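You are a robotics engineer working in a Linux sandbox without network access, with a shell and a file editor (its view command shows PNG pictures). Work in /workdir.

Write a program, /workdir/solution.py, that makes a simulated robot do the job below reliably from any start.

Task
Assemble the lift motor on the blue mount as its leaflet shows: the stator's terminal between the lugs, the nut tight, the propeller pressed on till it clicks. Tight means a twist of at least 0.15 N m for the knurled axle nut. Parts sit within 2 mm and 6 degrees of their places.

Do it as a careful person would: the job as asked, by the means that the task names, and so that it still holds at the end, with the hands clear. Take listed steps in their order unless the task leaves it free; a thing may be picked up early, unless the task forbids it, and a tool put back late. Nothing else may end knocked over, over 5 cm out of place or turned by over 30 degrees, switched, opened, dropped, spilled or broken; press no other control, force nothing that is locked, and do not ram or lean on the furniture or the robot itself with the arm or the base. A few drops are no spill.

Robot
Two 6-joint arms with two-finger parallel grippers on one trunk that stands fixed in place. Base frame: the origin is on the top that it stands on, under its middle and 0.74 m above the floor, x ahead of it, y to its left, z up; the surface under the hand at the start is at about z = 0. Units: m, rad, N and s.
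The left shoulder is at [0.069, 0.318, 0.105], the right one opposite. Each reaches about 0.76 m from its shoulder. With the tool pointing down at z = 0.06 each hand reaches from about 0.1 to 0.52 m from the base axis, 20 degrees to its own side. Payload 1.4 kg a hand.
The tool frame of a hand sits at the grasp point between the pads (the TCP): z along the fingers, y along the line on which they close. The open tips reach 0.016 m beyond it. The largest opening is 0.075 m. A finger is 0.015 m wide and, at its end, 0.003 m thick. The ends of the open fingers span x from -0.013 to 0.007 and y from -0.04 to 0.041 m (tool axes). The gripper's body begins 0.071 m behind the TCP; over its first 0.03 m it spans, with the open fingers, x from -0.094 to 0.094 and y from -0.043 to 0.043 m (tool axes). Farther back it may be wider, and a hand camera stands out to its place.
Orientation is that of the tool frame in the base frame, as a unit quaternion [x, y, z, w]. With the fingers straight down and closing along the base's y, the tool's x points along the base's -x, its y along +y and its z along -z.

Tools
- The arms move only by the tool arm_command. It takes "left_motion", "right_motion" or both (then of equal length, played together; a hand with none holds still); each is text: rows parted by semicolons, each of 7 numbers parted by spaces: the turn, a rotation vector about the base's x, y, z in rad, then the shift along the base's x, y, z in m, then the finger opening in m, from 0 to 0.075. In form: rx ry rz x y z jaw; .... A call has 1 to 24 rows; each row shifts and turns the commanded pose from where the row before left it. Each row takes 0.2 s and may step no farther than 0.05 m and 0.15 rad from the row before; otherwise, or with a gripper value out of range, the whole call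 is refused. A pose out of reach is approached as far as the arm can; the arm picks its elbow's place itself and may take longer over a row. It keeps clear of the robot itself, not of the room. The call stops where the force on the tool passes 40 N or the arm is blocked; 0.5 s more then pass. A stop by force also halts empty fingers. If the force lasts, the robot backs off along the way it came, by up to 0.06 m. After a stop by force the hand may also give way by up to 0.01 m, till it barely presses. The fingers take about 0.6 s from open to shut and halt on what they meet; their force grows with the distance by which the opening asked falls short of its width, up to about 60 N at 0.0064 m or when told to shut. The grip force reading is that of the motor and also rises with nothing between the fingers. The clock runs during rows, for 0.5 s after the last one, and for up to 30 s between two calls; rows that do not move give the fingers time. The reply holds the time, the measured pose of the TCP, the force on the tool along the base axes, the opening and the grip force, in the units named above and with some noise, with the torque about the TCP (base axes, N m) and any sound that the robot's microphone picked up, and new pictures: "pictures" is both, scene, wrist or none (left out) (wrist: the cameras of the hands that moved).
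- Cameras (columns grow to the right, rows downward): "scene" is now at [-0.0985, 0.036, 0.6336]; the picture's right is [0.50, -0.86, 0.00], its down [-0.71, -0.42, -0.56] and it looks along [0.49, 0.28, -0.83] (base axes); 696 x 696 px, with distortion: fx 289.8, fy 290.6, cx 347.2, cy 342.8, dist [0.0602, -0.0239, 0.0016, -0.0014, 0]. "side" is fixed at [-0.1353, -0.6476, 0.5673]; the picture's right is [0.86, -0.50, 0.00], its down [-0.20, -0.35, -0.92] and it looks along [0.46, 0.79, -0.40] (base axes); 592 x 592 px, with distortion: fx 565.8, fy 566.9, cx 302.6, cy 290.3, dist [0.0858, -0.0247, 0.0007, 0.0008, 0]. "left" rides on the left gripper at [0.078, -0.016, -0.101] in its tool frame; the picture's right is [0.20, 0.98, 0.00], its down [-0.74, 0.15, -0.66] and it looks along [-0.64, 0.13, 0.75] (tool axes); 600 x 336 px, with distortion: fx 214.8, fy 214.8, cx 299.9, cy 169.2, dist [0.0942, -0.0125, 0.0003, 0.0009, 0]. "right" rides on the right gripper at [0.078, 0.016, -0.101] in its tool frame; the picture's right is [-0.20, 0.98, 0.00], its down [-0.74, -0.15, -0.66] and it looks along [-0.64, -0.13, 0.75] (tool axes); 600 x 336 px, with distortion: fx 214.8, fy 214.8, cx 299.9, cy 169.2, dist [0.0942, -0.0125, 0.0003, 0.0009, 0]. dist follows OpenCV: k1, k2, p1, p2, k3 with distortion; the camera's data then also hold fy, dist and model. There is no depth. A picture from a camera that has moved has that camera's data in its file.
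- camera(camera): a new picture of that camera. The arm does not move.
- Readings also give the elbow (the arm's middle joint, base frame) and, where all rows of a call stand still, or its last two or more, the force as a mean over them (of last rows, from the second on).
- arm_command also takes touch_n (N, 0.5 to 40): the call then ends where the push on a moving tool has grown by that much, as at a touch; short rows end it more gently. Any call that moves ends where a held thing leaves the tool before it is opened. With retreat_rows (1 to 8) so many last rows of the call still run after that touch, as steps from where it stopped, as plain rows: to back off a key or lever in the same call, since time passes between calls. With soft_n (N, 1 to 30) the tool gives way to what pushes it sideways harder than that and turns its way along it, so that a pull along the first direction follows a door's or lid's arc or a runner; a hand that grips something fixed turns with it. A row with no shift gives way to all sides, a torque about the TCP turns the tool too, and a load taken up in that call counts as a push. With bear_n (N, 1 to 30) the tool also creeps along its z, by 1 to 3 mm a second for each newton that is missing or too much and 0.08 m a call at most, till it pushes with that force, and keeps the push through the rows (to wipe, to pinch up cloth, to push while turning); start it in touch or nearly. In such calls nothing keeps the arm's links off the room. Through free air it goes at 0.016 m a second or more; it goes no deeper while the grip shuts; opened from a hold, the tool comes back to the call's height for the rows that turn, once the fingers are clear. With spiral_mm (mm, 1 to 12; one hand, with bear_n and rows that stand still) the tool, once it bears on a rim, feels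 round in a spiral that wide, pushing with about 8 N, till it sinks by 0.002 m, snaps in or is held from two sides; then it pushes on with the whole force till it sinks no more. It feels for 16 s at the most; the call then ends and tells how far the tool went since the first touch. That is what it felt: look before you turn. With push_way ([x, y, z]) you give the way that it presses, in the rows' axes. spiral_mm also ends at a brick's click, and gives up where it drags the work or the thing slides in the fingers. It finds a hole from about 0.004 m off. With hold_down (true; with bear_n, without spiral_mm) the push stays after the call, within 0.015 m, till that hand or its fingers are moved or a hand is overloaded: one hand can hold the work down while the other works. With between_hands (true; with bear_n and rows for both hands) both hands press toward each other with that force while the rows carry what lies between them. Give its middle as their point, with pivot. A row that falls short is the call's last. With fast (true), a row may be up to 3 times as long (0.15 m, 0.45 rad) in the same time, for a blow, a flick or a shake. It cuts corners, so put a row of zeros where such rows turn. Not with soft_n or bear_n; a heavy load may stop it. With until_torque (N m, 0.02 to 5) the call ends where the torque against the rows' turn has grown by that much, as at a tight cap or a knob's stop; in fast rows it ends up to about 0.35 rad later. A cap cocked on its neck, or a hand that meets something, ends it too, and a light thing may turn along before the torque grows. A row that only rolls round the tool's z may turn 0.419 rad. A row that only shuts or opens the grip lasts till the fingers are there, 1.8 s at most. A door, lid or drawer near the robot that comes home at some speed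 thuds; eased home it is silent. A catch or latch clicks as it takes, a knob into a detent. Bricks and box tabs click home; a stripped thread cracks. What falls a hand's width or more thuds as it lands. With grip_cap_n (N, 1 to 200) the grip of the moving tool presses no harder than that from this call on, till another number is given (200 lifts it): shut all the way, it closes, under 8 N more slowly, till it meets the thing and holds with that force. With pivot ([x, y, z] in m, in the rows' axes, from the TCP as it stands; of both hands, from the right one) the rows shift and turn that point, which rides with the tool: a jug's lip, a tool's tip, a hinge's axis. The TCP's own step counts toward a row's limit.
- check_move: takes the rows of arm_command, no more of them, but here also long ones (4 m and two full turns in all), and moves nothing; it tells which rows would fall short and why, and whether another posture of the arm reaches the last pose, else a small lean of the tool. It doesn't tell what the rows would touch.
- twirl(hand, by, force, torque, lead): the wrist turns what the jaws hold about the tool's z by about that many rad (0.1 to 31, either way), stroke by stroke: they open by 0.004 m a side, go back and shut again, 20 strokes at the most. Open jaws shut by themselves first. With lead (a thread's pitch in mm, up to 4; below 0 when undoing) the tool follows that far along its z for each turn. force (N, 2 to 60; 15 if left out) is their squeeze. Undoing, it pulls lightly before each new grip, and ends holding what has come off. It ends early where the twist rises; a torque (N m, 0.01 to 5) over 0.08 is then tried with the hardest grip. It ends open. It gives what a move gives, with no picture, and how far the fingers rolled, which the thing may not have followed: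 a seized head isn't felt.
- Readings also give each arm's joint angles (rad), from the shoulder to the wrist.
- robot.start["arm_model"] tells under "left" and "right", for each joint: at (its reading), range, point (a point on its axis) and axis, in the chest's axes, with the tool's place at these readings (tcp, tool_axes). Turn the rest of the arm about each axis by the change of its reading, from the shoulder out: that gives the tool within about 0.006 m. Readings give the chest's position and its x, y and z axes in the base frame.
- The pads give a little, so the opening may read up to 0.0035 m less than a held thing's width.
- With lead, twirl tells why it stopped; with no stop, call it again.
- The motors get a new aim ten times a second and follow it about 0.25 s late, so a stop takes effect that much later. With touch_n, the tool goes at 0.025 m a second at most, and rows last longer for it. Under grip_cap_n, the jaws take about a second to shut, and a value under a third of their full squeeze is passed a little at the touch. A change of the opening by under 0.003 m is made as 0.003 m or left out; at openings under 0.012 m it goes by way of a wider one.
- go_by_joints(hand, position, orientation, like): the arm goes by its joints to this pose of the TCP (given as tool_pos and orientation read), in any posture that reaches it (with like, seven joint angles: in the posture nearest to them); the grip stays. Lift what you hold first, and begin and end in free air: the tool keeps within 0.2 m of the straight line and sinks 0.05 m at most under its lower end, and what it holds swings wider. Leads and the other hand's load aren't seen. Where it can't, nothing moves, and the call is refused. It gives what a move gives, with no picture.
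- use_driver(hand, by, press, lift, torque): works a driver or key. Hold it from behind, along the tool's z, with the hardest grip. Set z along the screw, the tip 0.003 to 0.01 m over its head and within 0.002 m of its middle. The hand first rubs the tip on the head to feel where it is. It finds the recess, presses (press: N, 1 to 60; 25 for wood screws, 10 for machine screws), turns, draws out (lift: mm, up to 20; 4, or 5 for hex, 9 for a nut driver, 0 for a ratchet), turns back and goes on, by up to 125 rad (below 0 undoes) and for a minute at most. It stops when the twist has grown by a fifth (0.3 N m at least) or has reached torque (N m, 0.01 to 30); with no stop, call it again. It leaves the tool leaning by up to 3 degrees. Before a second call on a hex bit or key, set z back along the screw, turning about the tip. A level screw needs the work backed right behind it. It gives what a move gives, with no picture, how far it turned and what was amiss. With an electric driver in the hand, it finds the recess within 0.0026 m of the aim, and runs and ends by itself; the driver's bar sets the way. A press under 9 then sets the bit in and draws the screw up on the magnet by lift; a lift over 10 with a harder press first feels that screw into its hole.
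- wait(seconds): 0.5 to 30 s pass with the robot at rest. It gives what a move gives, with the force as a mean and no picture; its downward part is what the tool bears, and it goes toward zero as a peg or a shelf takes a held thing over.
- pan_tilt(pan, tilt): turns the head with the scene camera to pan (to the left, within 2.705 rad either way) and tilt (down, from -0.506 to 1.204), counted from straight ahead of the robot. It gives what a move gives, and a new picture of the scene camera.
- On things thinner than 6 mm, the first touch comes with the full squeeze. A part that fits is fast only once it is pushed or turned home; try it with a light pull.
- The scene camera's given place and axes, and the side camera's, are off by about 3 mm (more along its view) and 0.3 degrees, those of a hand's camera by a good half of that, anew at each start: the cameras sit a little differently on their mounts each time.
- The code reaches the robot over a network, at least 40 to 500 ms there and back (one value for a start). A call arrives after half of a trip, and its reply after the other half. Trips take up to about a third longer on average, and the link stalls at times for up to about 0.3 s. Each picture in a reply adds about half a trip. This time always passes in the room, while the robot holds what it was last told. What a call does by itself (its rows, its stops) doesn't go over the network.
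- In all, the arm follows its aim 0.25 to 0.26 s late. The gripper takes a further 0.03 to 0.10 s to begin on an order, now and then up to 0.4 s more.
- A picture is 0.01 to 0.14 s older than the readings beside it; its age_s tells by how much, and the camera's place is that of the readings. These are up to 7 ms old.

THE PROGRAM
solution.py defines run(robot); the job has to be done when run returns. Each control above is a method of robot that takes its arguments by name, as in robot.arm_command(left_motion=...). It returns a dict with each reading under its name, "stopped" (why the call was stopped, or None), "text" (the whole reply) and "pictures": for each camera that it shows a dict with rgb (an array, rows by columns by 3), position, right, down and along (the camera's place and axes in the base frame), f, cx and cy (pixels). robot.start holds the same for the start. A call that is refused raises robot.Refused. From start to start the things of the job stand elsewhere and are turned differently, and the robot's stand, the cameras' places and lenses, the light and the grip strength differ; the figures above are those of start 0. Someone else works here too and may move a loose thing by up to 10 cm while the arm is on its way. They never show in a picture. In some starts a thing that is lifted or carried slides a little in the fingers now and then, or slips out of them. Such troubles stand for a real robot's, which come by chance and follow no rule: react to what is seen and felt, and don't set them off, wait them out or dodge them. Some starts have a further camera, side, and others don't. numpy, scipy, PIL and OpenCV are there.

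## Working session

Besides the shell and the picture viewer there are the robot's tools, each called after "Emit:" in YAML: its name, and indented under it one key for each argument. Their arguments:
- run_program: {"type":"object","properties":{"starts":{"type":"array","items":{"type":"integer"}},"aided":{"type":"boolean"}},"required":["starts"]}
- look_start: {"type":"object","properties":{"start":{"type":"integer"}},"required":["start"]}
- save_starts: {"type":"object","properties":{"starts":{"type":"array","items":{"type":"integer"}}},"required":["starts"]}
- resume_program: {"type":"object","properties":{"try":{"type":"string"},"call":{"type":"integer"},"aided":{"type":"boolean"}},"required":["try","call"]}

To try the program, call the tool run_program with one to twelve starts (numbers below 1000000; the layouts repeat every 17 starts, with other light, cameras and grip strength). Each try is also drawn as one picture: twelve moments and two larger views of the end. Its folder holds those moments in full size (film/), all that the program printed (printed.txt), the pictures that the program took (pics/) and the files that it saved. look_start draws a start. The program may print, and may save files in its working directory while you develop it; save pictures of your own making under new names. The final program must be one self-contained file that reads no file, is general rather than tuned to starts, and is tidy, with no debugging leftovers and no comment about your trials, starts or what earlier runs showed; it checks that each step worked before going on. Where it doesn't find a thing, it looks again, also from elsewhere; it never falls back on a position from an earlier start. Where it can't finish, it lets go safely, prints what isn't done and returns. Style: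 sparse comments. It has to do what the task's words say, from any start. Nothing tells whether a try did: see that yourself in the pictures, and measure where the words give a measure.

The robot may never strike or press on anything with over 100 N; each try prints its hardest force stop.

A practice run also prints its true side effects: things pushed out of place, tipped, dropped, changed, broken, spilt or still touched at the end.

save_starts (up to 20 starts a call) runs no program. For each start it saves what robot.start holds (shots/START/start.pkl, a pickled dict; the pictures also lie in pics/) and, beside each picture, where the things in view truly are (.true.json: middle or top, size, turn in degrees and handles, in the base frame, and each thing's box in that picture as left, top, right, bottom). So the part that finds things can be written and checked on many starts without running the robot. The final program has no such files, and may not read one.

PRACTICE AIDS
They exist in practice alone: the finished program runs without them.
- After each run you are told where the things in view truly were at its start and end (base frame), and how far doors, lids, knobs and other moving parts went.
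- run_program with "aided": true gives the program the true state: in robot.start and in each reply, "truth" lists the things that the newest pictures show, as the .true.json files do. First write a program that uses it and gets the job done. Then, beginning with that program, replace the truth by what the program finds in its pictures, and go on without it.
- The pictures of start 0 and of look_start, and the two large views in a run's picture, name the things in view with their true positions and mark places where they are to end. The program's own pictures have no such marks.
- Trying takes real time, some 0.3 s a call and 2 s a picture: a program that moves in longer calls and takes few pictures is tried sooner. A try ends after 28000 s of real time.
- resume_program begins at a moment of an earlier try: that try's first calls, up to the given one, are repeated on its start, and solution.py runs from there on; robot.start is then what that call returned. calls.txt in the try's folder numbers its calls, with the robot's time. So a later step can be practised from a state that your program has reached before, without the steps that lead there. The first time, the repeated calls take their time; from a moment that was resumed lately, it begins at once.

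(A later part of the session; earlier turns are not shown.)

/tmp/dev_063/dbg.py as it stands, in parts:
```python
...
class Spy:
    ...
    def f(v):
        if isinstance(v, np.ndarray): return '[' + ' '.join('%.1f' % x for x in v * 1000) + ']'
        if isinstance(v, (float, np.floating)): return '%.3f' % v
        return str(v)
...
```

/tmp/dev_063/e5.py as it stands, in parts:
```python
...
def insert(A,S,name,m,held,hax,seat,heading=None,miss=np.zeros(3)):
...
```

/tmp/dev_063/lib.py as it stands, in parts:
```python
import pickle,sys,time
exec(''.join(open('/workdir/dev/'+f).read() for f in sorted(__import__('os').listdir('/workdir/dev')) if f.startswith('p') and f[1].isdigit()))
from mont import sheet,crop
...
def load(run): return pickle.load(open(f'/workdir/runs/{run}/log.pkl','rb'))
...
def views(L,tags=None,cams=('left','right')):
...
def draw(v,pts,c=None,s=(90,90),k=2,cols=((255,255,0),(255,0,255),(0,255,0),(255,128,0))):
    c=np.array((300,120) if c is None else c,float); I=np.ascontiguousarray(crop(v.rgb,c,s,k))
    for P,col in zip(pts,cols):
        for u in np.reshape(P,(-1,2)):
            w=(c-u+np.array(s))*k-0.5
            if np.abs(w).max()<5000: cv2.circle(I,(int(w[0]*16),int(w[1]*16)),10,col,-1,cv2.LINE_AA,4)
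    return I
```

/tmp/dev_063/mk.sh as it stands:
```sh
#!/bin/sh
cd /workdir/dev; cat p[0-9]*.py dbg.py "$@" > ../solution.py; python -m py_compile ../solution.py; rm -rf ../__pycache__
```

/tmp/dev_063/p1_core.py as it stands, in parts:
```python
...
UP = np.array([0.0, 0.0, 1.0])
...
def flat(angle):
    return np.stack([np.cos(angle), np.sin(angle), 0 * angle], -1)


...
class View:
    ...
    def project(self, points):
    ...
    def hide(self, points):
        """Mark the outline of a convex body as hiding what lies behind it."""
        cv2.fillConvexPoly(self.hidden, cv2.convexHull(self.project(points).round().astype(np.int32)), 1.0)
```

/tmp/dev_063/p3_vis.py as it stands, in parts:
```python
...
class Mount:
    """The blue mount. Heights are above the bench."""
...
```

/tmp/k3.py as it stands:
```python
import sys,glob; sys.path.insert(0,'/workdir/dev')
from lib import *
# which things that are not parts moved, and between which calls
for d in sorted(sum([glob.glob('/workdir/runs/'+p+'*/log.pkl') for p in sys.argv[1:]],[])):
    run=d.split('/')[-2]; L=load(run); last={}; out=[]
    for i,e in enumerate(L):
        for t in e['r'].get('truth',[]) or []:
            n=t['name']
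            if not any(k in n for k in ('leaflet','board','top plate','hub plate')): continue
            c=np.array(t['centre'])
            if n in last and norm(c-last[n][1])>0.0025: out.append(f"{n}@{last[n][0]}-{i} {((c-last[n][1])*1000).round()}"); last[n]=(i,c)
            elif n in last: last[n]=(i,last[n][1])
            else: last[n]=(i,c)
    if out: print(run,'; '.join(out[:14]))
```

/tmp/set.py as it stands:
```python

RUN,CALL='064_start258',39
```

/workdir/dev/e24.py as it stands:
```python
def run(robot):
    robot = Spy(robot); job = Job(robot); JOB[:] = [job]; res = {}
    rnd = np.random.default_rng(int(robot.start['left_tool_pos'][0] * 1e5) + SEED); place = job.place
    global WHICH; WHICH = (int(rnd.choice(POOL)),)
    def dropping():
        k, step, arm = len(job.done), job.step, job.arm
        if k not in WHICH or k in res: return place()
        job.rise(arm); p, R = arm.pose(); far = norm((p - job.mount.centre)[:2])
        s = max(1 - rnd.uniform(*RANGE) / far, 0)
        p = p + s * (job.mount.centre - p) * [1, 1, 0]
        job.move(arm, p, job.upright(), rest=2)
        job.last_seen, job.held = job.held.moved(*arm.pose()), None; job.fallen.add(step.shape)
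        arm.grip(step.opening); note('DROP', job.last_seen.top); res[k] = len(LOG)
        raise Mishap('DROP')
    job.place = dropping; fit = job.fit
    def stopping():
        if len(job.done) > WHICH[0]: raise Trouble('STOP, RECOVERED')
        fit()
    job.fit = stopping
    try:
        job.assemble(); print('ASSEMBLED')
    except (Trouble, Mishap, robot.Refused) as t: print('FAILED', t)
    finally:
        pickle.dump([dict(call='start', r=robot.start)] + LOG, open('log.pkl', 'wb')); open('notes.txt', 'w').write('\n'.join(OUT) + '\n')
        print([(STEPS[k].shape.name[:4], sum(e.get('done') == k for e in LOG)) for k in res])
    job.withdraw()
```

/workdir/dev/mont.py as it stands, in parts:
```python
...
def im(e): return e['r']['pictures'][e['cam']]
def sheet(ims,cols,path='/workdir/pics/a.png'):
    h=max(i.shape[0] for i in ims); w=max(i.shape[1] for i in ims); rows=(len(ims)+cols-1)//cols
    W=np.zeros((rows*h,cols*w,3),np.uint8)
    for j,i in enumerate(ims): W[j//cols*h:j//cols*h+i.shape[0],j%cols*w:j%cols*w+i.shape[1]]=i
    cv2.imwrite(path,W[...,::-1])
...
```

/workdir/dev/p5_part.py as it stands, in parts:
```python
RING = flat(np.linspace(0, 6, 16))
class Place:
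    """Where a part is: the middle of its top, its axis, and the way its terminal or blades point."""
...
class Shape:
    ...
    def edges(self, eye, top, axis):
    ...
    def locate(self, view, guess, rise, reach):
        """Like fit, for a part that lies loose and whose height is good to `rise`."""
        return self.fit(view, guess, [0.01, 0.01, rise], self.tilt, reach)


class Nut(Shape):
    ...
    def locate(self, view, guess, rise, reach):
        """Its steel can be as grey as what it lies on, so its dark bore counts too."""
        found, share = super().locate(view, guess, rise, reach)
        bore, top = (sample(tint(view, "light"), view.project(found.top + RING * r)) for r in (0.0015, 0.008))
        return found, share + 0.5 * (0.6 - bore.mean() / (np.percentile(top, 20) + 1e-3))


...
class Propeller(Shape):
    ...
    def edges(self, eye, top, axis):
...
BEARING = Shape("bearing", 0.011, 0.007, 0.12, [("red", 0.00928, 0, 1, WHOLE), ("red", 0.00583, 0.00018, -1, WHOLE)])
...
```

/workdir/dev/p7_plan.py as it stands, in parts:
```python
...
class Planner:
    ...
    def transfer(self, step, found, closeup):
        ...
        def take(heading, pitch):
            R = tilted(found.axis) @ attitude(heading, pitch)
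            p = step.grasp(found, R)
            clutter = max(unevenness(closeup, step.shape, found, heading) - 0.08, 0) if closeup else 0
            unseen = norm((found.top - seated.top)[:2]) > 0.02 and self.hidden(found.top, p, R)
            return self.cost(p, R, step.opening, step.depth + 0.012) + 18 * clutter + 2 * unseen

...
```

Emit:
resume_program:
  try: "064_start258"
  call: 39
  aided: true

```text
start 258: the program ran to its end; ended at 217 s after 69 calls; force stops 0; side effects: none; picture: runs/065_start258/film.png
truly, at the start (base frame, m): ball bearing middle [0.307, -0.085, 0.022], turned 93.0 degrees; ball bearing middle [0.367, -0.083, 0.022], turned 93.0 degrees; brass bearing spacer middle [0.31, -0.14, 0.023], turned 93.0 degrees; copper-wound stator middle [0.388, -0.159, 0.019], turned -87.0 degrees; rotor bell middle [0.194, -0.111, 0.014], turned -178.0 degrees; knurled axle nut middle [0.486, -0.167, 0.018], turned 93.0 degrees; spinner propeller middle [0.241, 0.139, 0.02], turned -66.0 degrees; red motor arm middle [0.374, -0.37, 0.039], turned 90.0 degrees; white motor arm middle [0.43, -0.37, 0.039], turned 90.0 degrees; white motor arm middle [0.318, -0.37, 0.039], turned 90.0 degrees; arm board middle [0.397, -0.37, 0.009], turned -90.0 degrees; top plate middle [0.512, -0.37, 0.023], turned 0.0 degrees; red motor arm middle [0.262, -0.37, 0.039], turned 90.0 degrees; motor parts board middle [0.399, -0.126, 0.012], turned -87.0 degrees; lift motor leaflet middle [0.64, 0.013, 0.133], turned -91.0 degrees; quadcopter hub plate middle [0.375, -0.67, 0.024], turned -90.0 degrees
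truly, at the end (base frame, m): ball bearing middle [0.307, -0.085, 0.022], turned 93.0 degrees; ball bearing middle [0.367, 0.05, 0.039], turned 88.0 degrees; brass bearing spacer middle [0.31, -0.14, 0.023], turned 93.0 degrees; copper-wound stator middle [0.388, -0.159, 0.019], turned -87.0 degrees; rotor bell middle [0.194, -0.111, 0.014], turned -178.0 degrees; knurled axle nut middle [0.486, -0.167, 0.018], turned 93.0 degrees; spinner propeller middle [0.241, 0.139, 0.02], turned -66.0 degrees; motor parts board middle [0.399, -0.126, 0.012], turned -87.0 degrees; lift motor leaflet middle [0.64, 0.013, 0.133], turned -91.0 degrees; red motor arm middle [0.374, -0.37, 0.039], turned 90.0 degrees; white motor arm middle [0.318, -0.37, 0.039], turned 90.0 degrees; white motor arm middle [0.43, -0.37, 0.039], turned 90.0 degrees; red signal plug middle [-0.088, 0.311, 0.007], turned 0.0 degrees; red motor arm middle [0.262, -0.37, 0.039], turned 90.0 degrees; arm board middle [0.397, -0.37, 0.009], turned -90.0 degrees; top plate middle [0.512, -0.37, 0.023], turned 0.0 degrees
done
calls 69 clock [216.7] ["17 MISHAP it isn't where it was"]
```

```bash
cd /workdir; cat runs/065_start258/notes.txt | grep -v "held\| foot\|enter\|axle" | cut -c1-150 | head -40; cat > /tmp/g5.py <<'EOF'
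import sys; sys.path.insert(0,'/workdir/dev')
from lib import *
L=load('065_start258'); L[0]=load('064_start258')[0]; arms,V=views(L); T=[]
for v in V:
    if 'measure' in v.tag and len(T)<4:
        M=Mount(*v.e['mount']); v.hide(M.centre + RING * Mount.FLANGE_R + UP * Mount.FLANGE)
        top=np.array([.365,.0155,.014]); f,s=BEARING.locate(v,Place(top),0.008,12)
        pts=[v.project(f.top+p) for _,p,_,_ in BEARING.edges(v.t,f.top,UP)]+[v.project(M.centre + flat(np.arange(0,6.3,.05)) * Mount.FLANGE_R + UP * Mount.FLANGE)]
        I=draw(v,pts,v.project(top),(42,36),4); cv2.putText(I,'%d %.2f'%(v.i,s),(5,20),0,.7,(255,255,0),2); T.append(I)
cv2.imwrite('/workdir/pics/a.png',np.hstack(T[:4])[...,::-1])
EOF
python /tmp/g5.py
```

```text
0 == bearing 1
10 lies 0.842 [366.0 16.0 8.0] 0.000 0.000 T(368 7 z6-13 t0 y105.0)
12 inspect 1 0.654 [365.2 15.7 14.2] None T(368 7 z6-13 t0 y105.0)
12 plan left 3.409 0.030 -0.800 0.000
12 plan right 2.201 0.250 0.800 0.000
15 measure 0.586 [365.3 14.9 13.7] [-0.5 -0.0] None T(368 7 z6-13 t0 y105.0)
15  miss [0.8 -1.6 2.7]
17 measure 0.241 [365.0 14.2 13.8] [-0.5 -0.0] None T(368 7 z6-13 t0 y105.0)
17 MISHAP it isn't where it was
17 == bearing 2
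27 lies 0.832 [366.7 16.0 8.0] 0.000 0.000 T(368 7 z6-13 t0 y105.0)
29 inspect 1 0.692 [365.7 15.7 13.4] None T(368 7 z6-13 t0 y105.0)
29 plan left 5.162 0.030 -0.400 -0.200
29 plan right 2.922 0.250 0.800 0.400
33 measure 0.865 [363.9 13.8 12.2] [-0.6 -0.1] None T(368 7 z6-13 t0 y105.0)
33  miss [-0.1 -0.8 -1.0]
35 measure 0.788 [364.5 12.6 12.3] [-0.7 -0.1] None T(368 7 z6-13 t0 y105.0)
35  miss [0.8 -0.1 -0.1]
36 grip 0.020
65  lower [-0.2 0.6 48.9] [4.4 3.7 2.0]
```

View /workdir/pics/a.png

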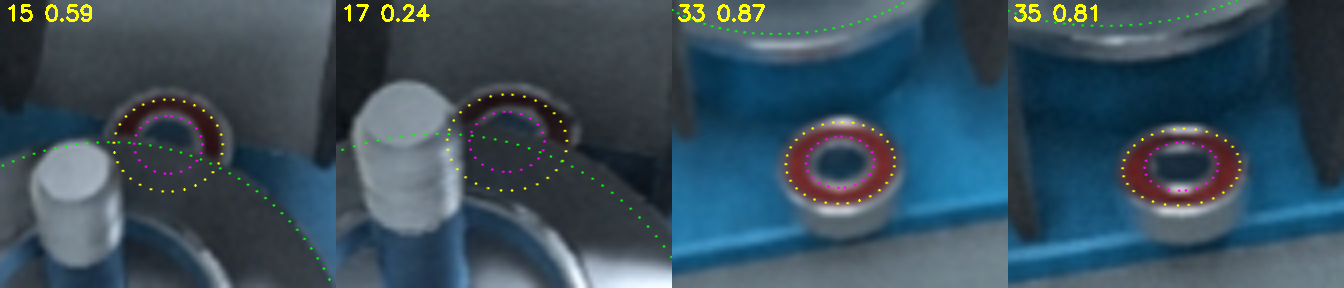

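```bash
cd /workdir/dev; sed -i 's/18 \* clutter + 2 \* unseen/18 * clutter + 3 * unseen/' p7_plan.py; sed -i "s/print('FAILED', t)/print('ENDED:', t)/" e24.py; printf "\nPOOL,SEED=(1,2,4,5,5,6),9; RANGE=(0.036,0.07)\n" > /tmp/set.py; ./mk.sh e24.py /tmp/set.py; cp -r /workdir/dev /tmp/dev_066
```

```text
(no output)
```

Emit:
run_program:
  starts: [261,262,263,264,265,266,267,268,269,270]
  aided: true

```text
start 261: the program ran to its end; ended at 180 s after 117 calls; force stops 0; side effects: none; picture: runs/066_start261/film.png
truly, at the start (base frame, m): ball bearing middle [0.307, -0.091, 0.022], turned 84.0 degrees; ball bearing middle [0.367, -0.098, 0.022], turned 84.0 degrees; brass bearing spacer middle [0.302, -0.146, 0.023], turned 84.0 degrees; copper-wound stator middle [0.376, -0.176, 0.019], turned -96.0 degrees; rotor bell middle [0.263, -0.204, 0.02], turned 118.0 degrees; knurled axle nut middle [0.472, -0.199, 0.018], turned 84.0 degrees; spinner propeller middle [0.337, 0.224, 0.02], turned -55.0 degrees; red motor arm middle [0.374, -0.37, 0.039], turned 90.0 degrees; white motor arm middle [0.43, -0.37, 0.039], turned 90.0 degrees; white motor arm middle [0.318, -0.37, 0.039], turned 90.0 degrees; arm board middle [0.397, -0.37, 0.009], turned -90.0 degrees; top plate middle [0.512, -0.37, 0.023], turned 0.0 degrees; red motor arm middle [0.262, -0.37, 0.039], turned 90.0 degrees; motor parts board middle [0.392, -0.146, 0.012], turned -96.0 degrees; lift motor leaflet middle [0.643, 0.025, 0.133], turned -89.0 degrees; quadcopter hub plate middle [0.375, -0.67, 0.024], turned -90.0 degrees
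truly, at the end (base frame, m): ball bearing middle [0.367, 0.05, 0.039], turned 92.0 degrees; ball bearing middle [0.367, -0.098, 0.022], turned 84.0 degrees; brass bearing spacer middle [0.367, 0.05, 0.047], turned 143.0 degrees; copper-wound stator middle [0.376, -0.176, 0.019], turned -96.0 degrees; rotor bell middle [0.263, -0.204, 0.02], turned 118.0 degrees; knurled axle nut middle [0.472, -0.199, 0.018], turned 84.0 degrees; spinner propeller middle [0.337, 0.224, 0.02], turned -55.0 degrees; white motor arm middle [0.318, -0.37, 0.039], turned 90.0 degrees; red motor arm middle [0.374, -0.37, 0.039], turned 90.0 degrees; red motor arm middle [0.262, -0.37, 0.039], turned 90.0 degrees; white motor arm middle [0.43, -0.37, 0.039], turned 90.0 degrees; arm board middle [0.397, -0.37, 0.009], turned -90.0 degrees; top plate middle [0.512, -0.37, 0.023], turned 0.0 degrees; motor parts board middle [0.392, -0.146, 0.012], turned -96.0 degrees; quadcopter hub plate middle [0.375, -0.67, 0.024], turned -90.0 degrees; red signal plug middle [-0.088, 0.311, 0.007], turned 0.0 degrees
ENDED: STOP, RECOVERED
[('spac', 55)]

start 262: the program ran to its end; ended at 720 s after 451 calls; force stops 0; side effects: none; picture: runs/066_start262/film.png
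truly, at the start (base frame, m): ball bearing middle [0.192, 0.167, 0.022], turned 85.0 degrees; ball bearing middle [0.252, 0.162, 0.022], turned 85.0 degrees; brass bearing spacer middle [0.188, 0.112, 0.023], turned 85.0 degrees; copper-wound stator middle [0.263, 0.084, 0.019], turned -95.0 degrees; rotor bell middle [0.324, 0.237, 0.018], turned 147.0 degrees; knurled axle nut middle [0.375, 0.052, 0.018], turned 105.0 degrees; spinner propeller middle [0.225, 0.443, 0.02], turned -6.0 degrees; lift motor leaflet middle [0.565, 0.244, 0.133], turned -98.0 degrees; quadcopter hub plate middle [0.325, -0.42, 0.024], turned -90.0 degrees; white motor arm middle [0.38, -0.12, 0.039], turned 90.0 degrees; arm board middle [0.347, -0.12, 0.009], turned -90.0 degrees; top plate middle [0.462, -0.12, 0.023], turned 0.0 degrees; red motor arm middle [0.324, -0.12, 0.039], turned 90.0 degrees; quadcopter leaflet middle [0.596, -0.42, 0.133], turned -90.0 degrees; white motor arm middle [0.268, -0.12, 0.039], turned 90.0 degrees; motor parts board middle [0.278, 0.115, 0.012], turned -95.0 degrees
truly, at the end (base frame, m): ball bearing middle [0.317, 0.3, 0.055], turned 124.0 degrees; ball bearing middle [0.317, 0.3, 0.038], turned 120.0 degrees; brass bearing spacer middle [0.317, 0.3, 0.047], turned 140.0 degrees; copper-wound stator middle [0.309, 0.3, 0.041], turned -90.0 degrees; rotor bell middle [0.316, 0.3, 0.051], turned -120.0 degrees; knurled axle nut middle [0.317, 0.3, 0.069], turned 156.0 degrees; spinner propeller middle [0.316, 0.3, 0.079], turned 91.0 degrees; quadcopter hub plate middle [0.325, -0.42, 0.024], turned -90.0 degrees; quadcopter leaflet middle [0.596, -0.42, 0.133], turned -90.0 degrees; arm board middle [0.347, -0.12, 0.009], turned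 -90.0 degrees; red motor arm middle [0.324, -0.12, 0.039], turned 90.0 degrees; white motor arm middle [0.268, -0.12, 0.039], turned 90.0 degrees; white motor arm middle [0.38, -0.12, 0.039], turned 90.0 degrees; red motor arm middle [0.212, -0.12, 0.039], turned 90.0 degrees; flight controller middle [0.412, -0.665, 0.016], turned -90.0 degrees; top plate middle [0.462, -0.12, 0.023], turned 0.0 degrees
ASSEMBLED
[('prop', 95)]

start 263: the program ran to its end; ended at 267 s after 187 calls; force stops 0; side effects: none; picture: runs/066_start263/film.png
truly, at the start (base frame, m): ball bearing middle [0.301, -0.105, 0.022], turned 104.0 degrees; ball bearing middle [0.359, -0.091, 0.022], turned 104.0 degrees; brass bearing spacer middle [0.314, -0.159, 0.023], turned 104.0 degrees; copper-wound stator middle [0.394, -0.161, 0.019], turned -76.0 degrees; rotor bell middle [0.212, -0.003, 0.014], turned 10.0 degrees; knurled axle nut middle [0.492, -0.149, 0.018], turned 104.0 degrees; spinner propeller middle [0.319, 0.183, 0.02], turned 132.0 degrees; red motor arm middle [0.374, -0.37, 0.039], turned 90.0 degrees; white motor arm middle [0.43, -0.37, 0.039], turned 90.0 degrees; white motor arm middle [0.318, -0.37, 0.039], turned 90.0 degrees; arm board middle [0.397, -0.37, 0.009], turned -90.0 degrees; top plate middle [0.512, -0.37, 0.023], turned 0.0 degrees; red motor arm middle [0.262, -0.37, 0.039], turned 90.0 degrees; motor parts board middle [0.399, -0.127, 0.012], turned -76.0 degrees; lift motor leaflet middle [0.646, 0.05, 0.133], turned -90.0 degrees; quadcopter hub plate middle [0.375, -0.67, 0.024], turned -90.0 degrees
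truly, at the end (base frame, m): ball bearing middle [0.367, 0.05, 0.056], turned 131.0 degrees; ball bearing middle [0.367, 0.05, 0.039], turned 120.0 degrees; brass bearing spacer middle [0.367, 0.05, 0.047], turned 123.0 degrees; copper-wound stator middle [0.394, -0.161, 0.019], turned -76.0 degrees; rotor bell middle [0.212, -0.003, 0.014], turned 10.0 degrees; knurled axle nut middle [0.492, -0.149, 0.018], turned 104.0 degrees; spinner propeller middle [0.319, 0.183, 0.02], turned 132.0 degrees; white motor arm middle [0.318, -0.37, 0.039], turned 90.0 degrees; red motor arm middle [0.262, -0.37, 0.039], turned 90.0 degrees; red motor arm middle [0.374, -0.37, 0.039], turned 90.0 degrees; arm board middle [0.397, -0.37, 0.009], turned -90.0 degrees; white motor arm middle [0.43, -0.37, 0.039], turned 90.0 degrees; top plate middle [0.512, -0.37, 0.023], turned 0.0 degrees; quadcopter hub plate middle [0.375, -0.67, 0.024], turned -90.0 degrees; motor parts board middle [0.399, -0.127, 0.012], turned -76.0 degrees; red signal plug middle [-0.088, 0.311, 0.007], turned 0.0 degrees
ENDED: STOP, RECOVERED
[('bear', 74)]

start 264: the program ran to its end; ended at 708 s after 367 calls; force stops 0; side effects: none; picture: runs/066_start264/film.png
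truly, at the start (base frame, m): ball bearing middle [0.123, 0.118, 0.022], turned 98.0 degrees; ball bearing middle [0.183, 0.126, 0.022], turned 98.0 degrees; brass bearing spacer middle [0.13, 0.064, 0.023], turned 98.0 degrees; copper-wound stator middle [0.21, 0.052, 0.019], turned -82.0 degrees; rotor bell middle [0.14, -0.012, 0.02], turned -81.0 degrees; knurled axle nut middle [0.308, 0.052, 0.018], turned 98.0 degrees; spinner propeller middle [0.282, 0.323, 0.021], turned -74.0 degrees; lift motor leaflet middle [0.544, 0.234, 0.133], turned -90.0 degrees; top plate middle [0.412, -0.17, 0.023], turned 0.0 degrees; white motor arm middle [0.33, -0.17, 0.039], turned 90.0 degrees; arm board middle [0.297, -0.17, 0.009], turned -90.0 degrees; red motor arm middle [0.274, -0.17, 0.039], turned 90.0 degrees; quadcopter leaflet middle [0.546, -0.47, 0.133], turned -90.0 degrees; white motor arm middle [0.218, -0.17, 0.039], turned 90.0 degrees; quadcopter hub plate middle [0.275, -0.47, 0.024], turned -90.0 degrees; red motor arm middle [0.162, -0.17, 0.039], turned 90.0 degrees
truly, at the end (base frame, m): ball bearing middle [0.267, 0.25, 0.055], turned 156.0 degrees; ball bearing middle [0.267, 0.25, 0.038], turned 141.0 degrees; brass bearing spacer middle [0.267, 0.25, 0.047], turned 143.0 degrees; copper-wound stator middle [0.259, 0.25, 0.041], turned -90.0 degrees; rotor bell middle [0.266, 0.25, 0.051], turned -19.0 degrees; knurled axle nut middle [0.267, 0.25, 0.069], turned 164.0 degrees; spinner propeller middle [0.282, 0.323, 0.021], turned -74.0 degrees; quadcopter hub plate middle [0.275, -0.47, 0.024], turned -90.0 degrees; quadcopter leaflet middle [0.546, -0.47, 0.133], turned -90.0 degrees; white motor arm middle [0.33, -0.17, 0.039],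 turned 90.0 degrees; arm board middle [0.297, -0.17, 0.009], turned -90.0 degrees; red motor arm middle [0.274, -0.17, 0.039], turned 90.0 degrees; white motor arm middle [0.218, -0.17, 0.039], turned 90.0 degrees; top plate middle [0.412, -0.17, 0.023], turned 0.0 degrees; red motor arm middle [0.162, -0.17, 0.039], turned 90.0 degrees; flight controller middle [0.362, -0.715, 0.016], turned -90.0 degrees
ENDED: STOP, RECOVERED
[('nut', 194)]

start 265: the program ran to its end; ended at 866 s after 459 calls; force stops 0; side effects: none; picture: runs/066_start265/film.png
truly, at the start (base frame, m): ball bearing middle [0.314, -0.105, 0.022], turned 91.0 degrees; ball bearing middle [0.374, -0.105, 0.022], turned 91.0 degrees; brass bearing spacer middle [0.314, -0.16, 0.023], turned 91.0 degrees; copper-wound stator middle [0.392, -0.182, 0.019], turned -89.0 degrees; rotor bell middle [0.101, -0.023, 0.014], turned 128.0 degrees; knurled axle nut middle [0.483, -0.158, 0.018], turned 80.0 degrees; spinner propeller middle [0.367, 0.176, 0.02], turned -15.0 degrees; red motor arm middle [0.374, -0.37, 0.039], turned 90.0 degrees; white motor arm middle [0.43, -0.37, 0.039], turned 90.0 degrees; white motor arm middle [0.318, -0.37, 0.039], turned 90.0 degrees; arm board middle [0.397, -0.37, 0.009], turned -90.0 degrees; top plate middle [0.512, -0.37, 0.023], turned 0.0 degrees; red motor arm middle [0.262, -0.37, 0.039], turned 90.0 degrees; motor parts board middle [0.404, -0.15, 0.012], turned -89.0 degrees; lift motor leaflet middle [0.646, 0.05, 0.133], turned -90.0 degrees; quadcopter hub plate middle [0.375, -0.67, 0.024], turned -90.0 degrees
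truly, at the end (base frame, m): ball bearing middle [0.367, 0.05, 0.055], turned 97.0 degrees; ball bearing middle [0.367, 0.05, 0.038], turned 107.0 degrees; brass bearing spacer middle [0.367, 0.05, 0.047], turned 114.0 degrees; copper-wound stator middle [0.359, 0.05, 0.041], turned -90.0 degrees; rotor bell middle [0.367, 0.05, 0.051], turned 96.0 degrees; knurled axle nut middle [0.367, 0.05, 0.069], turned 37.0 degrees; spinner propeller middle [0.367, 0.176, 0.02], turned -15.0 degrees; white motor arm middle [0.318, -0.37, 0.039], turned 90.0 degrees; red motor arm middle [0.262, -0.37, 0.039], turned 90.0 degrees; red motor arm middle [0.374, -0.37, 0.039], turned 90.0 degrees; arm board middle [0.397, -0.37, 0.009], turned -90.0 degrees; white motor arm middle [0.43, -0.37, 0.039], turned 90.0 degrees; top plate middle [0.512, -0.37, 0.023], turned 0.0 degrees; motor parts board middle [0.404, -0.15, 0.012], turned -89.0 degrees; quadcopter hub plate middle [0.375, -0.67, 0.024], turned -90.0 degrees; red signal plug middle [-0.088, 0.311, 0.007], turned 0.0 degrees
ENDED: STOP, RECOVERED
[('nut', 255)]

start 266: the program ran to its end; ended at 715 s after 456 calls; force stops 0; side effects: none; picture: runs/066_start266/film.png
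truly, at the start (base frame, m): ball bearing middle [0.199, 0.206, 0.022], turned 95.0 degrees; ball bearing middle [0.259, 0.211, 0.022], turned 95.0 degrees; brass bearing spacer middle [0.204, 0.151, 0.023], turned 95.0 degrees; copper-wound stator middle [0.282, 0.136, 0.019], turned -85.0 degrees; rotor bell middle [0.185, 0.086, 0.021], turned -152.0 degrees; knurled axle nut middle [0.38, 0.154, 0.018], turned -167.0 degrees; spinner propeller middle [0.26, 0.468, 0.02], turned 131.0 degrees; lift motor leaflet middle [0.542, 0.33, 0.133], turned -92.0 degrees; quadcopter leaflet middle [0.546, -0.37, 0.133], turned -90.0 degrees; quadcopter hub plate middle [0.275, -0.37, 0.024], turned -90.0 degrees; motor parts board middle [0.293, 0.169, 0.012], turned -85.0 degrees; top plate middle [0.412, -0.07, 0.023], turned 0.0 degrees; white motor arm middle [0.33, -0.07, 0.039], turned 90.0 degrees; arm board middle [0.297, -0.07, 0.009], turned -90.0 degrees; red motor arm middle [0.274, -0.07, 0.039], turned 90.0 degrees; white motor arm middle [0.218, -0.07, 0.039], turned 90.0 degrees
truly, at the end (base frame, m): ball bearing middle [0.267, 0.35, 0.055], turned -171.0 degrees; ball bearing middle [0.267, 0.35, 0.038], turned 133.0 degrees; brass bearing spacer middle [0.267, 0.35, 0.047], turned 158.0 degrees; copper-wound stator middle [0.259, 0.35, 0.041], turned -90.0 degrees; rotor bell middle [0.266, 0.35, 0.051], turned -40.0 degrees; knurled axle nut middle [0.267, 0.35, 0.069], turned -66.0 degrees; spinner propeller middle [0.266, 0.35, 0.079], turned 90.0 degrees; quadcopter hub plate middle [0.275, -0.37, 0.024], turned -90.0 degrees; quadcopter leaflet middle [0.546, -0.37, 0.133], turned -90.0 degrees; flight controller middle [0.362, -0.615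, 0.016], turned -90.0 degrees; clip-in battery middle [0.422, -0.612, 0.021], turned -90.0 degrees; orange push-on propeller middle [0.307, -0.675, 0.022], turned 0.0 degrees; green push-on propeller middle [0.257, -0.675, 0.022], turned 0.0 degrees; gold thumb nut middle [0.362, -0.677, 0.019], turned 90.0 degrees; propeller board middle [0.297, -0.675, 0.014], turned -90.0 degrees; nose camera middle [0.427, -0.671, 0.023], turned -90.0 degrees
ASSEMBLED
[('prop', 96)]

start 267: the program ran to its end; ended at 410 s after 265 calls; force stops 0; side effects: none; picture: runs/066_start267/film.png
truly, at the start (base frame, m): ball bearing middle [0.202, -0.022, 0.022], turned 66.0 degrees; ball bearing middle [0.257, -0.046, 0.022], turned 66.0 degrees; brass bearing spacer middle [0.18, -0.072, 0.023], turned 66.0 degrees; copper-wound stator middle [0.27, -0.152, 0.019], turned -171.0 degrees; rotor bell middle [0.386, -0.065, 0.021], turned 3.0 degrees; knurled axle nut middle [0.352, -0.159, 0.018], turned -110.0 degrees; spinner propeller middle [0.372, 0.173, 0.02], turned 160.0 degrees; red motor arm middle [0.374, -0.37, 0.039], turned 90.0 degrees; white motor arm middle [0.43, -0.37, 0.039], turned 90.0 degrees; white motor arm middle [0.318, -0.37, 0.039], turned 90.0 degrees; arm board middle [0.397, -0.37, 0.009], turned -90.0 degrees; top plate middle [0.512, -0.37, 0.023], turned 0.0 degrees; red motor arm middle [0.262, -0.37, 0.039], turned 90.0 degrees; motor parts board middle [0.266, -0.099, 0.012], turned -114.0 degrees; lift motor leaflet middle [0.63, -0.032, 0.133], turned -87.0 degrees; quadcopter hub plate middle [0.375, -0.67, 0.024], turned -90.0 degrees
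truly, at the end (base frame, m): ball bearing middle [0.367, 0.05, 0.055], turned 51.0 degrees; ball bearing middle [0.367, 0.05, 0.038], turned 59.0 degrees; brass bearing spacer middle [0.367, 0.05, 0.047], turned 52.0 degrees; copper-wound stator middle [0.359, 0.05, 0.041], turned -90.0 degrees; rotor bell middle [0.367, 0.049, 0.051], turned 136.0 degrees; knurled axle nut middle [0.352, -0.159, 0.018], turned -110.0 degrees; spinner propeller middle [0.372, 0.173, 0.02], turned 160.0 degrees; white motor arm middle [0.318, -0.37, 0.039], turned 90.0 degrees; red motor arm middle [0.374, -0.37, 0.039], turned 90.0 degrees; red motor arm middle [0.262, -0.37, 0.039], turned 90.0 degrees; white motor arm middle [0.43, -0.37, 0.039], turned 90.0 degrees; arm board middle [0.397, -0.37, 0.009], turned -90.0 degrees; top plate middle [0.512, -0.37, 0.023], turned 0.0 degrees; quadcopter hub plate middle [0.375, -0.67, 0.024], turned -90.0 degrees; motor parts board middle [0.266, -0.099, 0.012], turned -114.0 degrees; red signal plug middle [-0.088, 0.311, 0.007], turned 0.0 degrees
ENDED: STOP, RECOVERED
[('bell', 105)]

start 268: the program ran to its end; ended at 348 s after 204 calls; force stops 0; side effects: none; picture: runs/066_start268/film.png
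truly, at the start (base frame, m): ball bearing middle [0.273, -0.097, 0.022], turned 72.0 degrees; ball bearing middle [0.33, -0.115, 0.022], turned 72.0 degrees; brass bearing spacer middle [0.256, -0.15, 0.023], turned 72.0 degrees; copper-wound stator middle [0.354, -0.213, 0.019], turned 151.0 degrees; rotor bell middle [0.101, -0.148, 0.014], turned 122.0 degrees; knurled axle nut middle [0.412, -0.236, 0.018], turned 72.0 degrees; spinner propeller middle [0.263, 0.176, 0.02], turned 82.0 degrees; white motor arm middle [0.38, -0.42, 0.039], turned 90.0 degrees; red motor arm middle [0.324, -0.42, 0.039], turned 90.0 degrees; top plate middle [0.462, -0.42, 0.023], turned 0.0 degrees; motor parts board middle [0.345, -0.167, 0.012], turned -108.0 degrees; arm board middle [0.347, -0.42, 0.009], turned -90.0 degrees; white motor arm middle [0.268, -0.42, 0.039], turned 90.0 degrees; red motor arm middle [0.212, -0.42, 0.039], turned 90.0 degrees; lift motor leaflet middle [0.596, 0.0, 0.133], turned -90.0 degrees
truly, at the end (base frame, m): ball bearing middle [0.317, 0.0, 0.055], turned 81.0 degrees; ball bearing middle [0.317, 0.0, 0.038], turned 88.0 degrees; brass bearing spacer middle [0.317, 0.0, 0.047], turned 83.0 degrees; copper-wound stator middle [0.309, 0.0, 0.041], turned -89.0 degrees; rotor bell middle [0.316, 0.0, 0.051], turned 26.0 degrees; knurled axle nut middle [0.413, -0.236, 0.018], turned 72.0 degrees; spinner propeller middle [0.263, 0.176, 0.02], turned 82.0 degrees; red motor arm middle [0.324, -0.42, 0.039], turned 90.0 degrees; white motor arm middle [0.268, -0.42, 0.039], turned 90.0 degrees; white motor arm middle [0.38, -0.42, 0.039], turned 90.0 degrees; arm board middle [0.347, -0.42, 0.009], turned -90.0 degrees; red motor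 arm middle [0.212, -0.42, 0.039], turned 90.0 degrees; top plate middle [0.462, -0.42, 0.023], turned 0.0 degrees; motor parts board middle [0.345, -0.168, 0.012], turned -107.0 degrees; quadcopter hub plate middle [0.325, -0.72, 0.024], turned -90.0 degrees; quadcopter leaflet middle [0.596, -0.72, 0.133], turned -90.0 degrees
ENDED: STOP, RECOVERED
[('bell', 53)]

start 269: the program ran to its end; ended at 896 s after 426 calls; force stops 0; side effects: none; picture: runs/066_start269/film.png
truly, at the start (base frame, m): ball bearing middle [0.182, -0.076, 0.022], turned 92.0 degrees; ball bearing middle [0.242, -0.074, 0.022], turned 92.0 degrees; brass bearing spacer middle [0.184, -0.131, 0.023], turned 92.0 degrees; copper-wound stator middle [0.262, -0.15, 0.019], turned -88.0 degrees; rotor bell middle [0.509, -0.137, 0.014], turned -65.0 degrees; knurled axle nut middle [0.348, -0.116, 0.018], turned 61.0 degrees; spinner propeller middle [0.322, 0.2, 0.02], turned 120.0 degrees; red motor arm middle [0.374, -0.37, 0.039], turned 90.0 degrees; white motor arm middle [0.43, -0.37, 0.039], turned 90.0 degrees; white motor arm middle [0.318, -0.37, 0.039], turned 90.0 degrees; arm board middle [0.397, -0.37, 0.009], turned -90.0 degrees; top plate middle [0.512, -0.37, 0.023], turned 0.0 degrees; red motor arm middle [0.262, -0.37, 0.039], turned 90.0 degrees; motor parts board middle [0.273, -0.118, 0.012], turned -88.0 degrees; lift motor leaflet middle [0.647, 0.163, 0.133], turned -91.0 degrees; quadcopter hub plate middle [0.375, -0.67, 0.024], turned -90.0 degrees
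truly, at the end (base frame, m): ball bearing middle [0.367, 0.05, 0.055], turned 78.0 degrees; ball bearing middle [0.367, 0.05, 0.038], turned 90.0 degrees; brass bearing spacer middle [0.367, 0.05, 0.047], turned 55.0 degrees; copper-wound stator middle [0.359, 0.05, 0.041], turned -90.0 degrees; rotor bell middle [0.367, 0.049, 0.051], turned -13.0 degrees; knurled axle nut middle [0.367, 0.05, 0.069], turned 45.0 degrees; spinner propeller middle [0.322, 0.2, 0.02], turned 120.0 degrees; white motor arm middle [0.318, -0.37, 0.039], turned 90.0 degrees; red motor arm middle [0.374, -0.37, 0.039], turned 90.0 degrees; red motor arm middle [0.262, -0.37, 0.039], turned 90.0 degrees; white motor arm middle [0.43, -0.37, 0.039], turned 90.0 degrees; arm board middle [0.397, -0.37, 0.009], turned -90.0 degrees; top plate middle [0.512, -0.37, 0.023], turned 0.0 degrees; quadcopter hub plate middle [0.375, -0.67, 0.024], turned -90.0 degrees; motor parts board middle [0.274, -0.118, 0.012], turned -88.0 degrees; quadcopter leaflet middle [0.646, -0.67, 0.133], turned -90.0 degrees
ENDED: STOP, RECOVERED
[('nut', 214)]

start 270: the program ran to its end; ended at 607 s after 377 calls; force stops 0; side effects: none; picture: runs/066_start270/film.png
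truly, at the start (base frame, m): ball bearing middle [0.291, -0.095, 0.022], turned 95.0 degrees; ball bearing middle [0.351, -0.09, 0.022], turned 95.0 degrees; brass bearing spacer middle [0.296, -0.15, 0.023], turned 95.0 degrees; copper-wound stator middle [0.375, -0.165, 0.019], turned -85.0 degrees; rotor bell middle [0.115, -0.103, 0.014], turned -39.0 degrees; knurled axle nut middle [0.479, -0.149, 0.018], turned 161.0 degrees; spinner propeller middle [0.315, 0.205, 0.02], turned -110.0 degrees; red motor arm middle [0.374, -0.37, 0.039], turned 90.0 degrees; white motor arm middle [0.43, -0.37, 0.039], turned 90.0 degrees; white motor arm middle [0.318, -0.37, 0.039], turned 90.0 degrees; arm board middle [0.397, -0.37, 0.009], turned -90.0 degrees; top plate middle [0.512, -0.37, 0.023], turned 0.0 degrees; red motor arm middle [0.262, -0.37, 0.039], turned 90.0 degrees; motor parts board middle [0.385, -0.132, 0.012], turned -85.0 degrees; lift motor leaflet middle [0.637, 0.019, 0.133], turned -89.0 degrees; quadcopter hub plate middle [0.375, -0.67, 0.024], turned -90.0 degrees
truly, at the end (base frame, m): ball bearing middle [0.367, 0.05, 0.055], turned 104.0 degrees; ball bearing middle [0.367, 0.05, 0.038], turned 108.0 degrees; brass bearing spacer middle [0.367, 0.05, 0.047], turned 115.0 degrees; copper-wound stator middle [0.359, 0.05, 0.041], turned -89.0 degrees; rotor bell middle [0.366, 0.05, 0.051], turned 76.0 degrees; knurled axle nut middle [0.479, -0.149, 0.018], turned 161.0 degrees; spinner propeller middle [0.315, 0.205, 0.02], turned -110.0 degrees; white motor arm middle [0.318, -0.37, 0.039], turned 90.0 degrees; red motor arm middle [0.374, -0.37, 0.039], turned 90.0 degrees; red motor arm middle [0.262, -0.37, 0.039], turned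 90.0 degrees; white motor arm middle [0.43, -0.37, 0.039], turned 90.0 degrees; arm board middle [0.397, -0.37, 0.009], turned -90.0 degrees; top plate middle [0.512, -0.37, 0.023], turned 0.0 degrees; quadcopter hub plate middle [0.375, -0.67, 0.024], turned -90.0 degrees; motor parts board middle [0.385, -0.132, 0.012], turned -85.0 degrees; red signal plug middle [-0.088, 0.311, 0.007], turned 0.0 degrees
ENDED: STOP, RECOVERED
[('bell', 159)]
```

```bash
cd /workdir; python /tmp/k3.py 066; for s in 264 265 267 269 270; do echo "--- $s"; awk '/DROP/{f=1} f' runs/066_start$s/notes.txt | grep -E "MISHAP|lies|overturn|plan|carried|!" | grep -v "torque grew" | cut -c1-120 | head -24; done
```

```text
--- 264
189 MISHAP DROP
198 lies 0.655 [274.0 206.0 14.0] 0.000 0.000 T(273 203 z6-25 t0 y130.0)
204 plan left 3.029 0.030 -0.600 -0.200
--- 265
222 MISHAP DROP
231 lies 0.481 [455.3 -128.6 16.0] 97.448 0.000 T(453 -130 z3-37 t90 y88.0)
232 overturn right 9.481 [456.6 -128.6 21.5] -0.410 0.110 [197.0 -127.9 17.1] 1.320 0.770
244 carried 0.023 T(189 -128 z32-70 t52 y-158.0)
255 lies 0.526 [195.0 -128.6 10.0] 52.139 128.571 T(190 -128 z-8-30 t52 y-159.0)
256 overturn right 2.380 [193.3 -126.5 17.9] 1.330 -0.220 [231.9 -15.3 17.1] -1.610 0.770
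268 carried 0.023 T(228 -20 z28-50 t5 y32.0)
279 lies 0.787 [233.2 -22.6 8.0] 0.000 0.000 T(229 -23 z0-19 t0 y34.0)
285 plan right 1.084 0.250 -0.200 0.000
--- 267
175 MISHAP DROP
184 lies 0.791 [391.4 -49.3 12.0] 180.000 0.000 T(394 -45 z-1-31 t177 y26.0)
185 overturn right 13.992 [387.0 -51.4 15.6] -0.200 0.770 [280.4 -111.6 34.4] -1.290 -0.660
197 carried 0.057 T(287 -105 z35-97 t96 y-23.0)
208 lies 0.747 [281.6 -114.3 30.0] 90.000 147.448 T(285 -109 z5-69 t90 y57.0)
209 overturn right 8.511 [277.1 -111.5 33.1] -1.280 0.880 [204.1 -108.8 23.6] -1.290 -0.550
222 carried 0.057 T(214 -102 z33-72 t10 y153.0)
233 lies 0.835 [206.1 -107.4 14.0] 0.000 0.000 T(210 -103 z8-36 t0 y152.0)
235 plan right 1.337 0.250 0.600 0.400
--- 269
228 MISHAP DROP
237 lies 0.684 [356.0 0.0 16.0] 0.000 0.000 T(360 2 z6-25 t0 y77.0)
243 plan right 2.691 0.470 0.800 0.200
243 plan left 3.568 0.030 -0.400 -1.400
--- 270
233 MISHAP DROP
242 lies 0.808 [178.1 -48.6 8.0] 180.000 0.000 T(177 -45 z0-28 t180 y-109.0)
243 overturn right 15.624 [176.9 -46.6 13.6] 0.990 -0.550 [378.5 -138.1 32.1] -1.310 0.880
256 carried 0.057 T(377 -138 z19-104 t99 y48.0)
267 lies 0.803 [397.2 -167.5 16.0] 171.297 129.623 T(399 -166 z8-36 t180 y78.0)
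273 lies 0.798 [397.2 -167.5 16.0] 180.000 0.000 T(399 -166 z8-36 t180 y78.0)
274 overturn right 12.003 [392.4 -168.3 19.6] -0.200 0.770 [197.8 1.9 34.4] 1.290 -0.660
286 carried 0.057 T(196 4 z16-96 t99 y-135.0)
299 lies 0.690 [197.1 11.3 28.0] 90.000 -40.000 T(195 7 z-9-68 t90 y-130.0)
300 overturn left 5.407 [197.3 11.1 34.1] 0.430 -0.220 [410.1 352.5 21.6] -1.310 0.770
312 carried 0.057 T(406 362 z22-91 t36 y-134.0)
323 lies 0.833 [408.8 353.2 10.0] 0.000 0.000 T(406 357 z0-28 t0 y-140.0)
325 plan left 0.403 0.030 0.000 -0.800
   ! 336 arm_command ['stopped in row 6 (left hand): the held thing left the tool; the commanded pose is now the measure
336 MISHAP it slipped out of the fingers
346 lies 0.843 [427.9 354.7 10.0] 0.000 0.000 T(425 358 z0-28 t0 y-133.0)
348 plan left 0.801 0.030 1.200 -0.600
```

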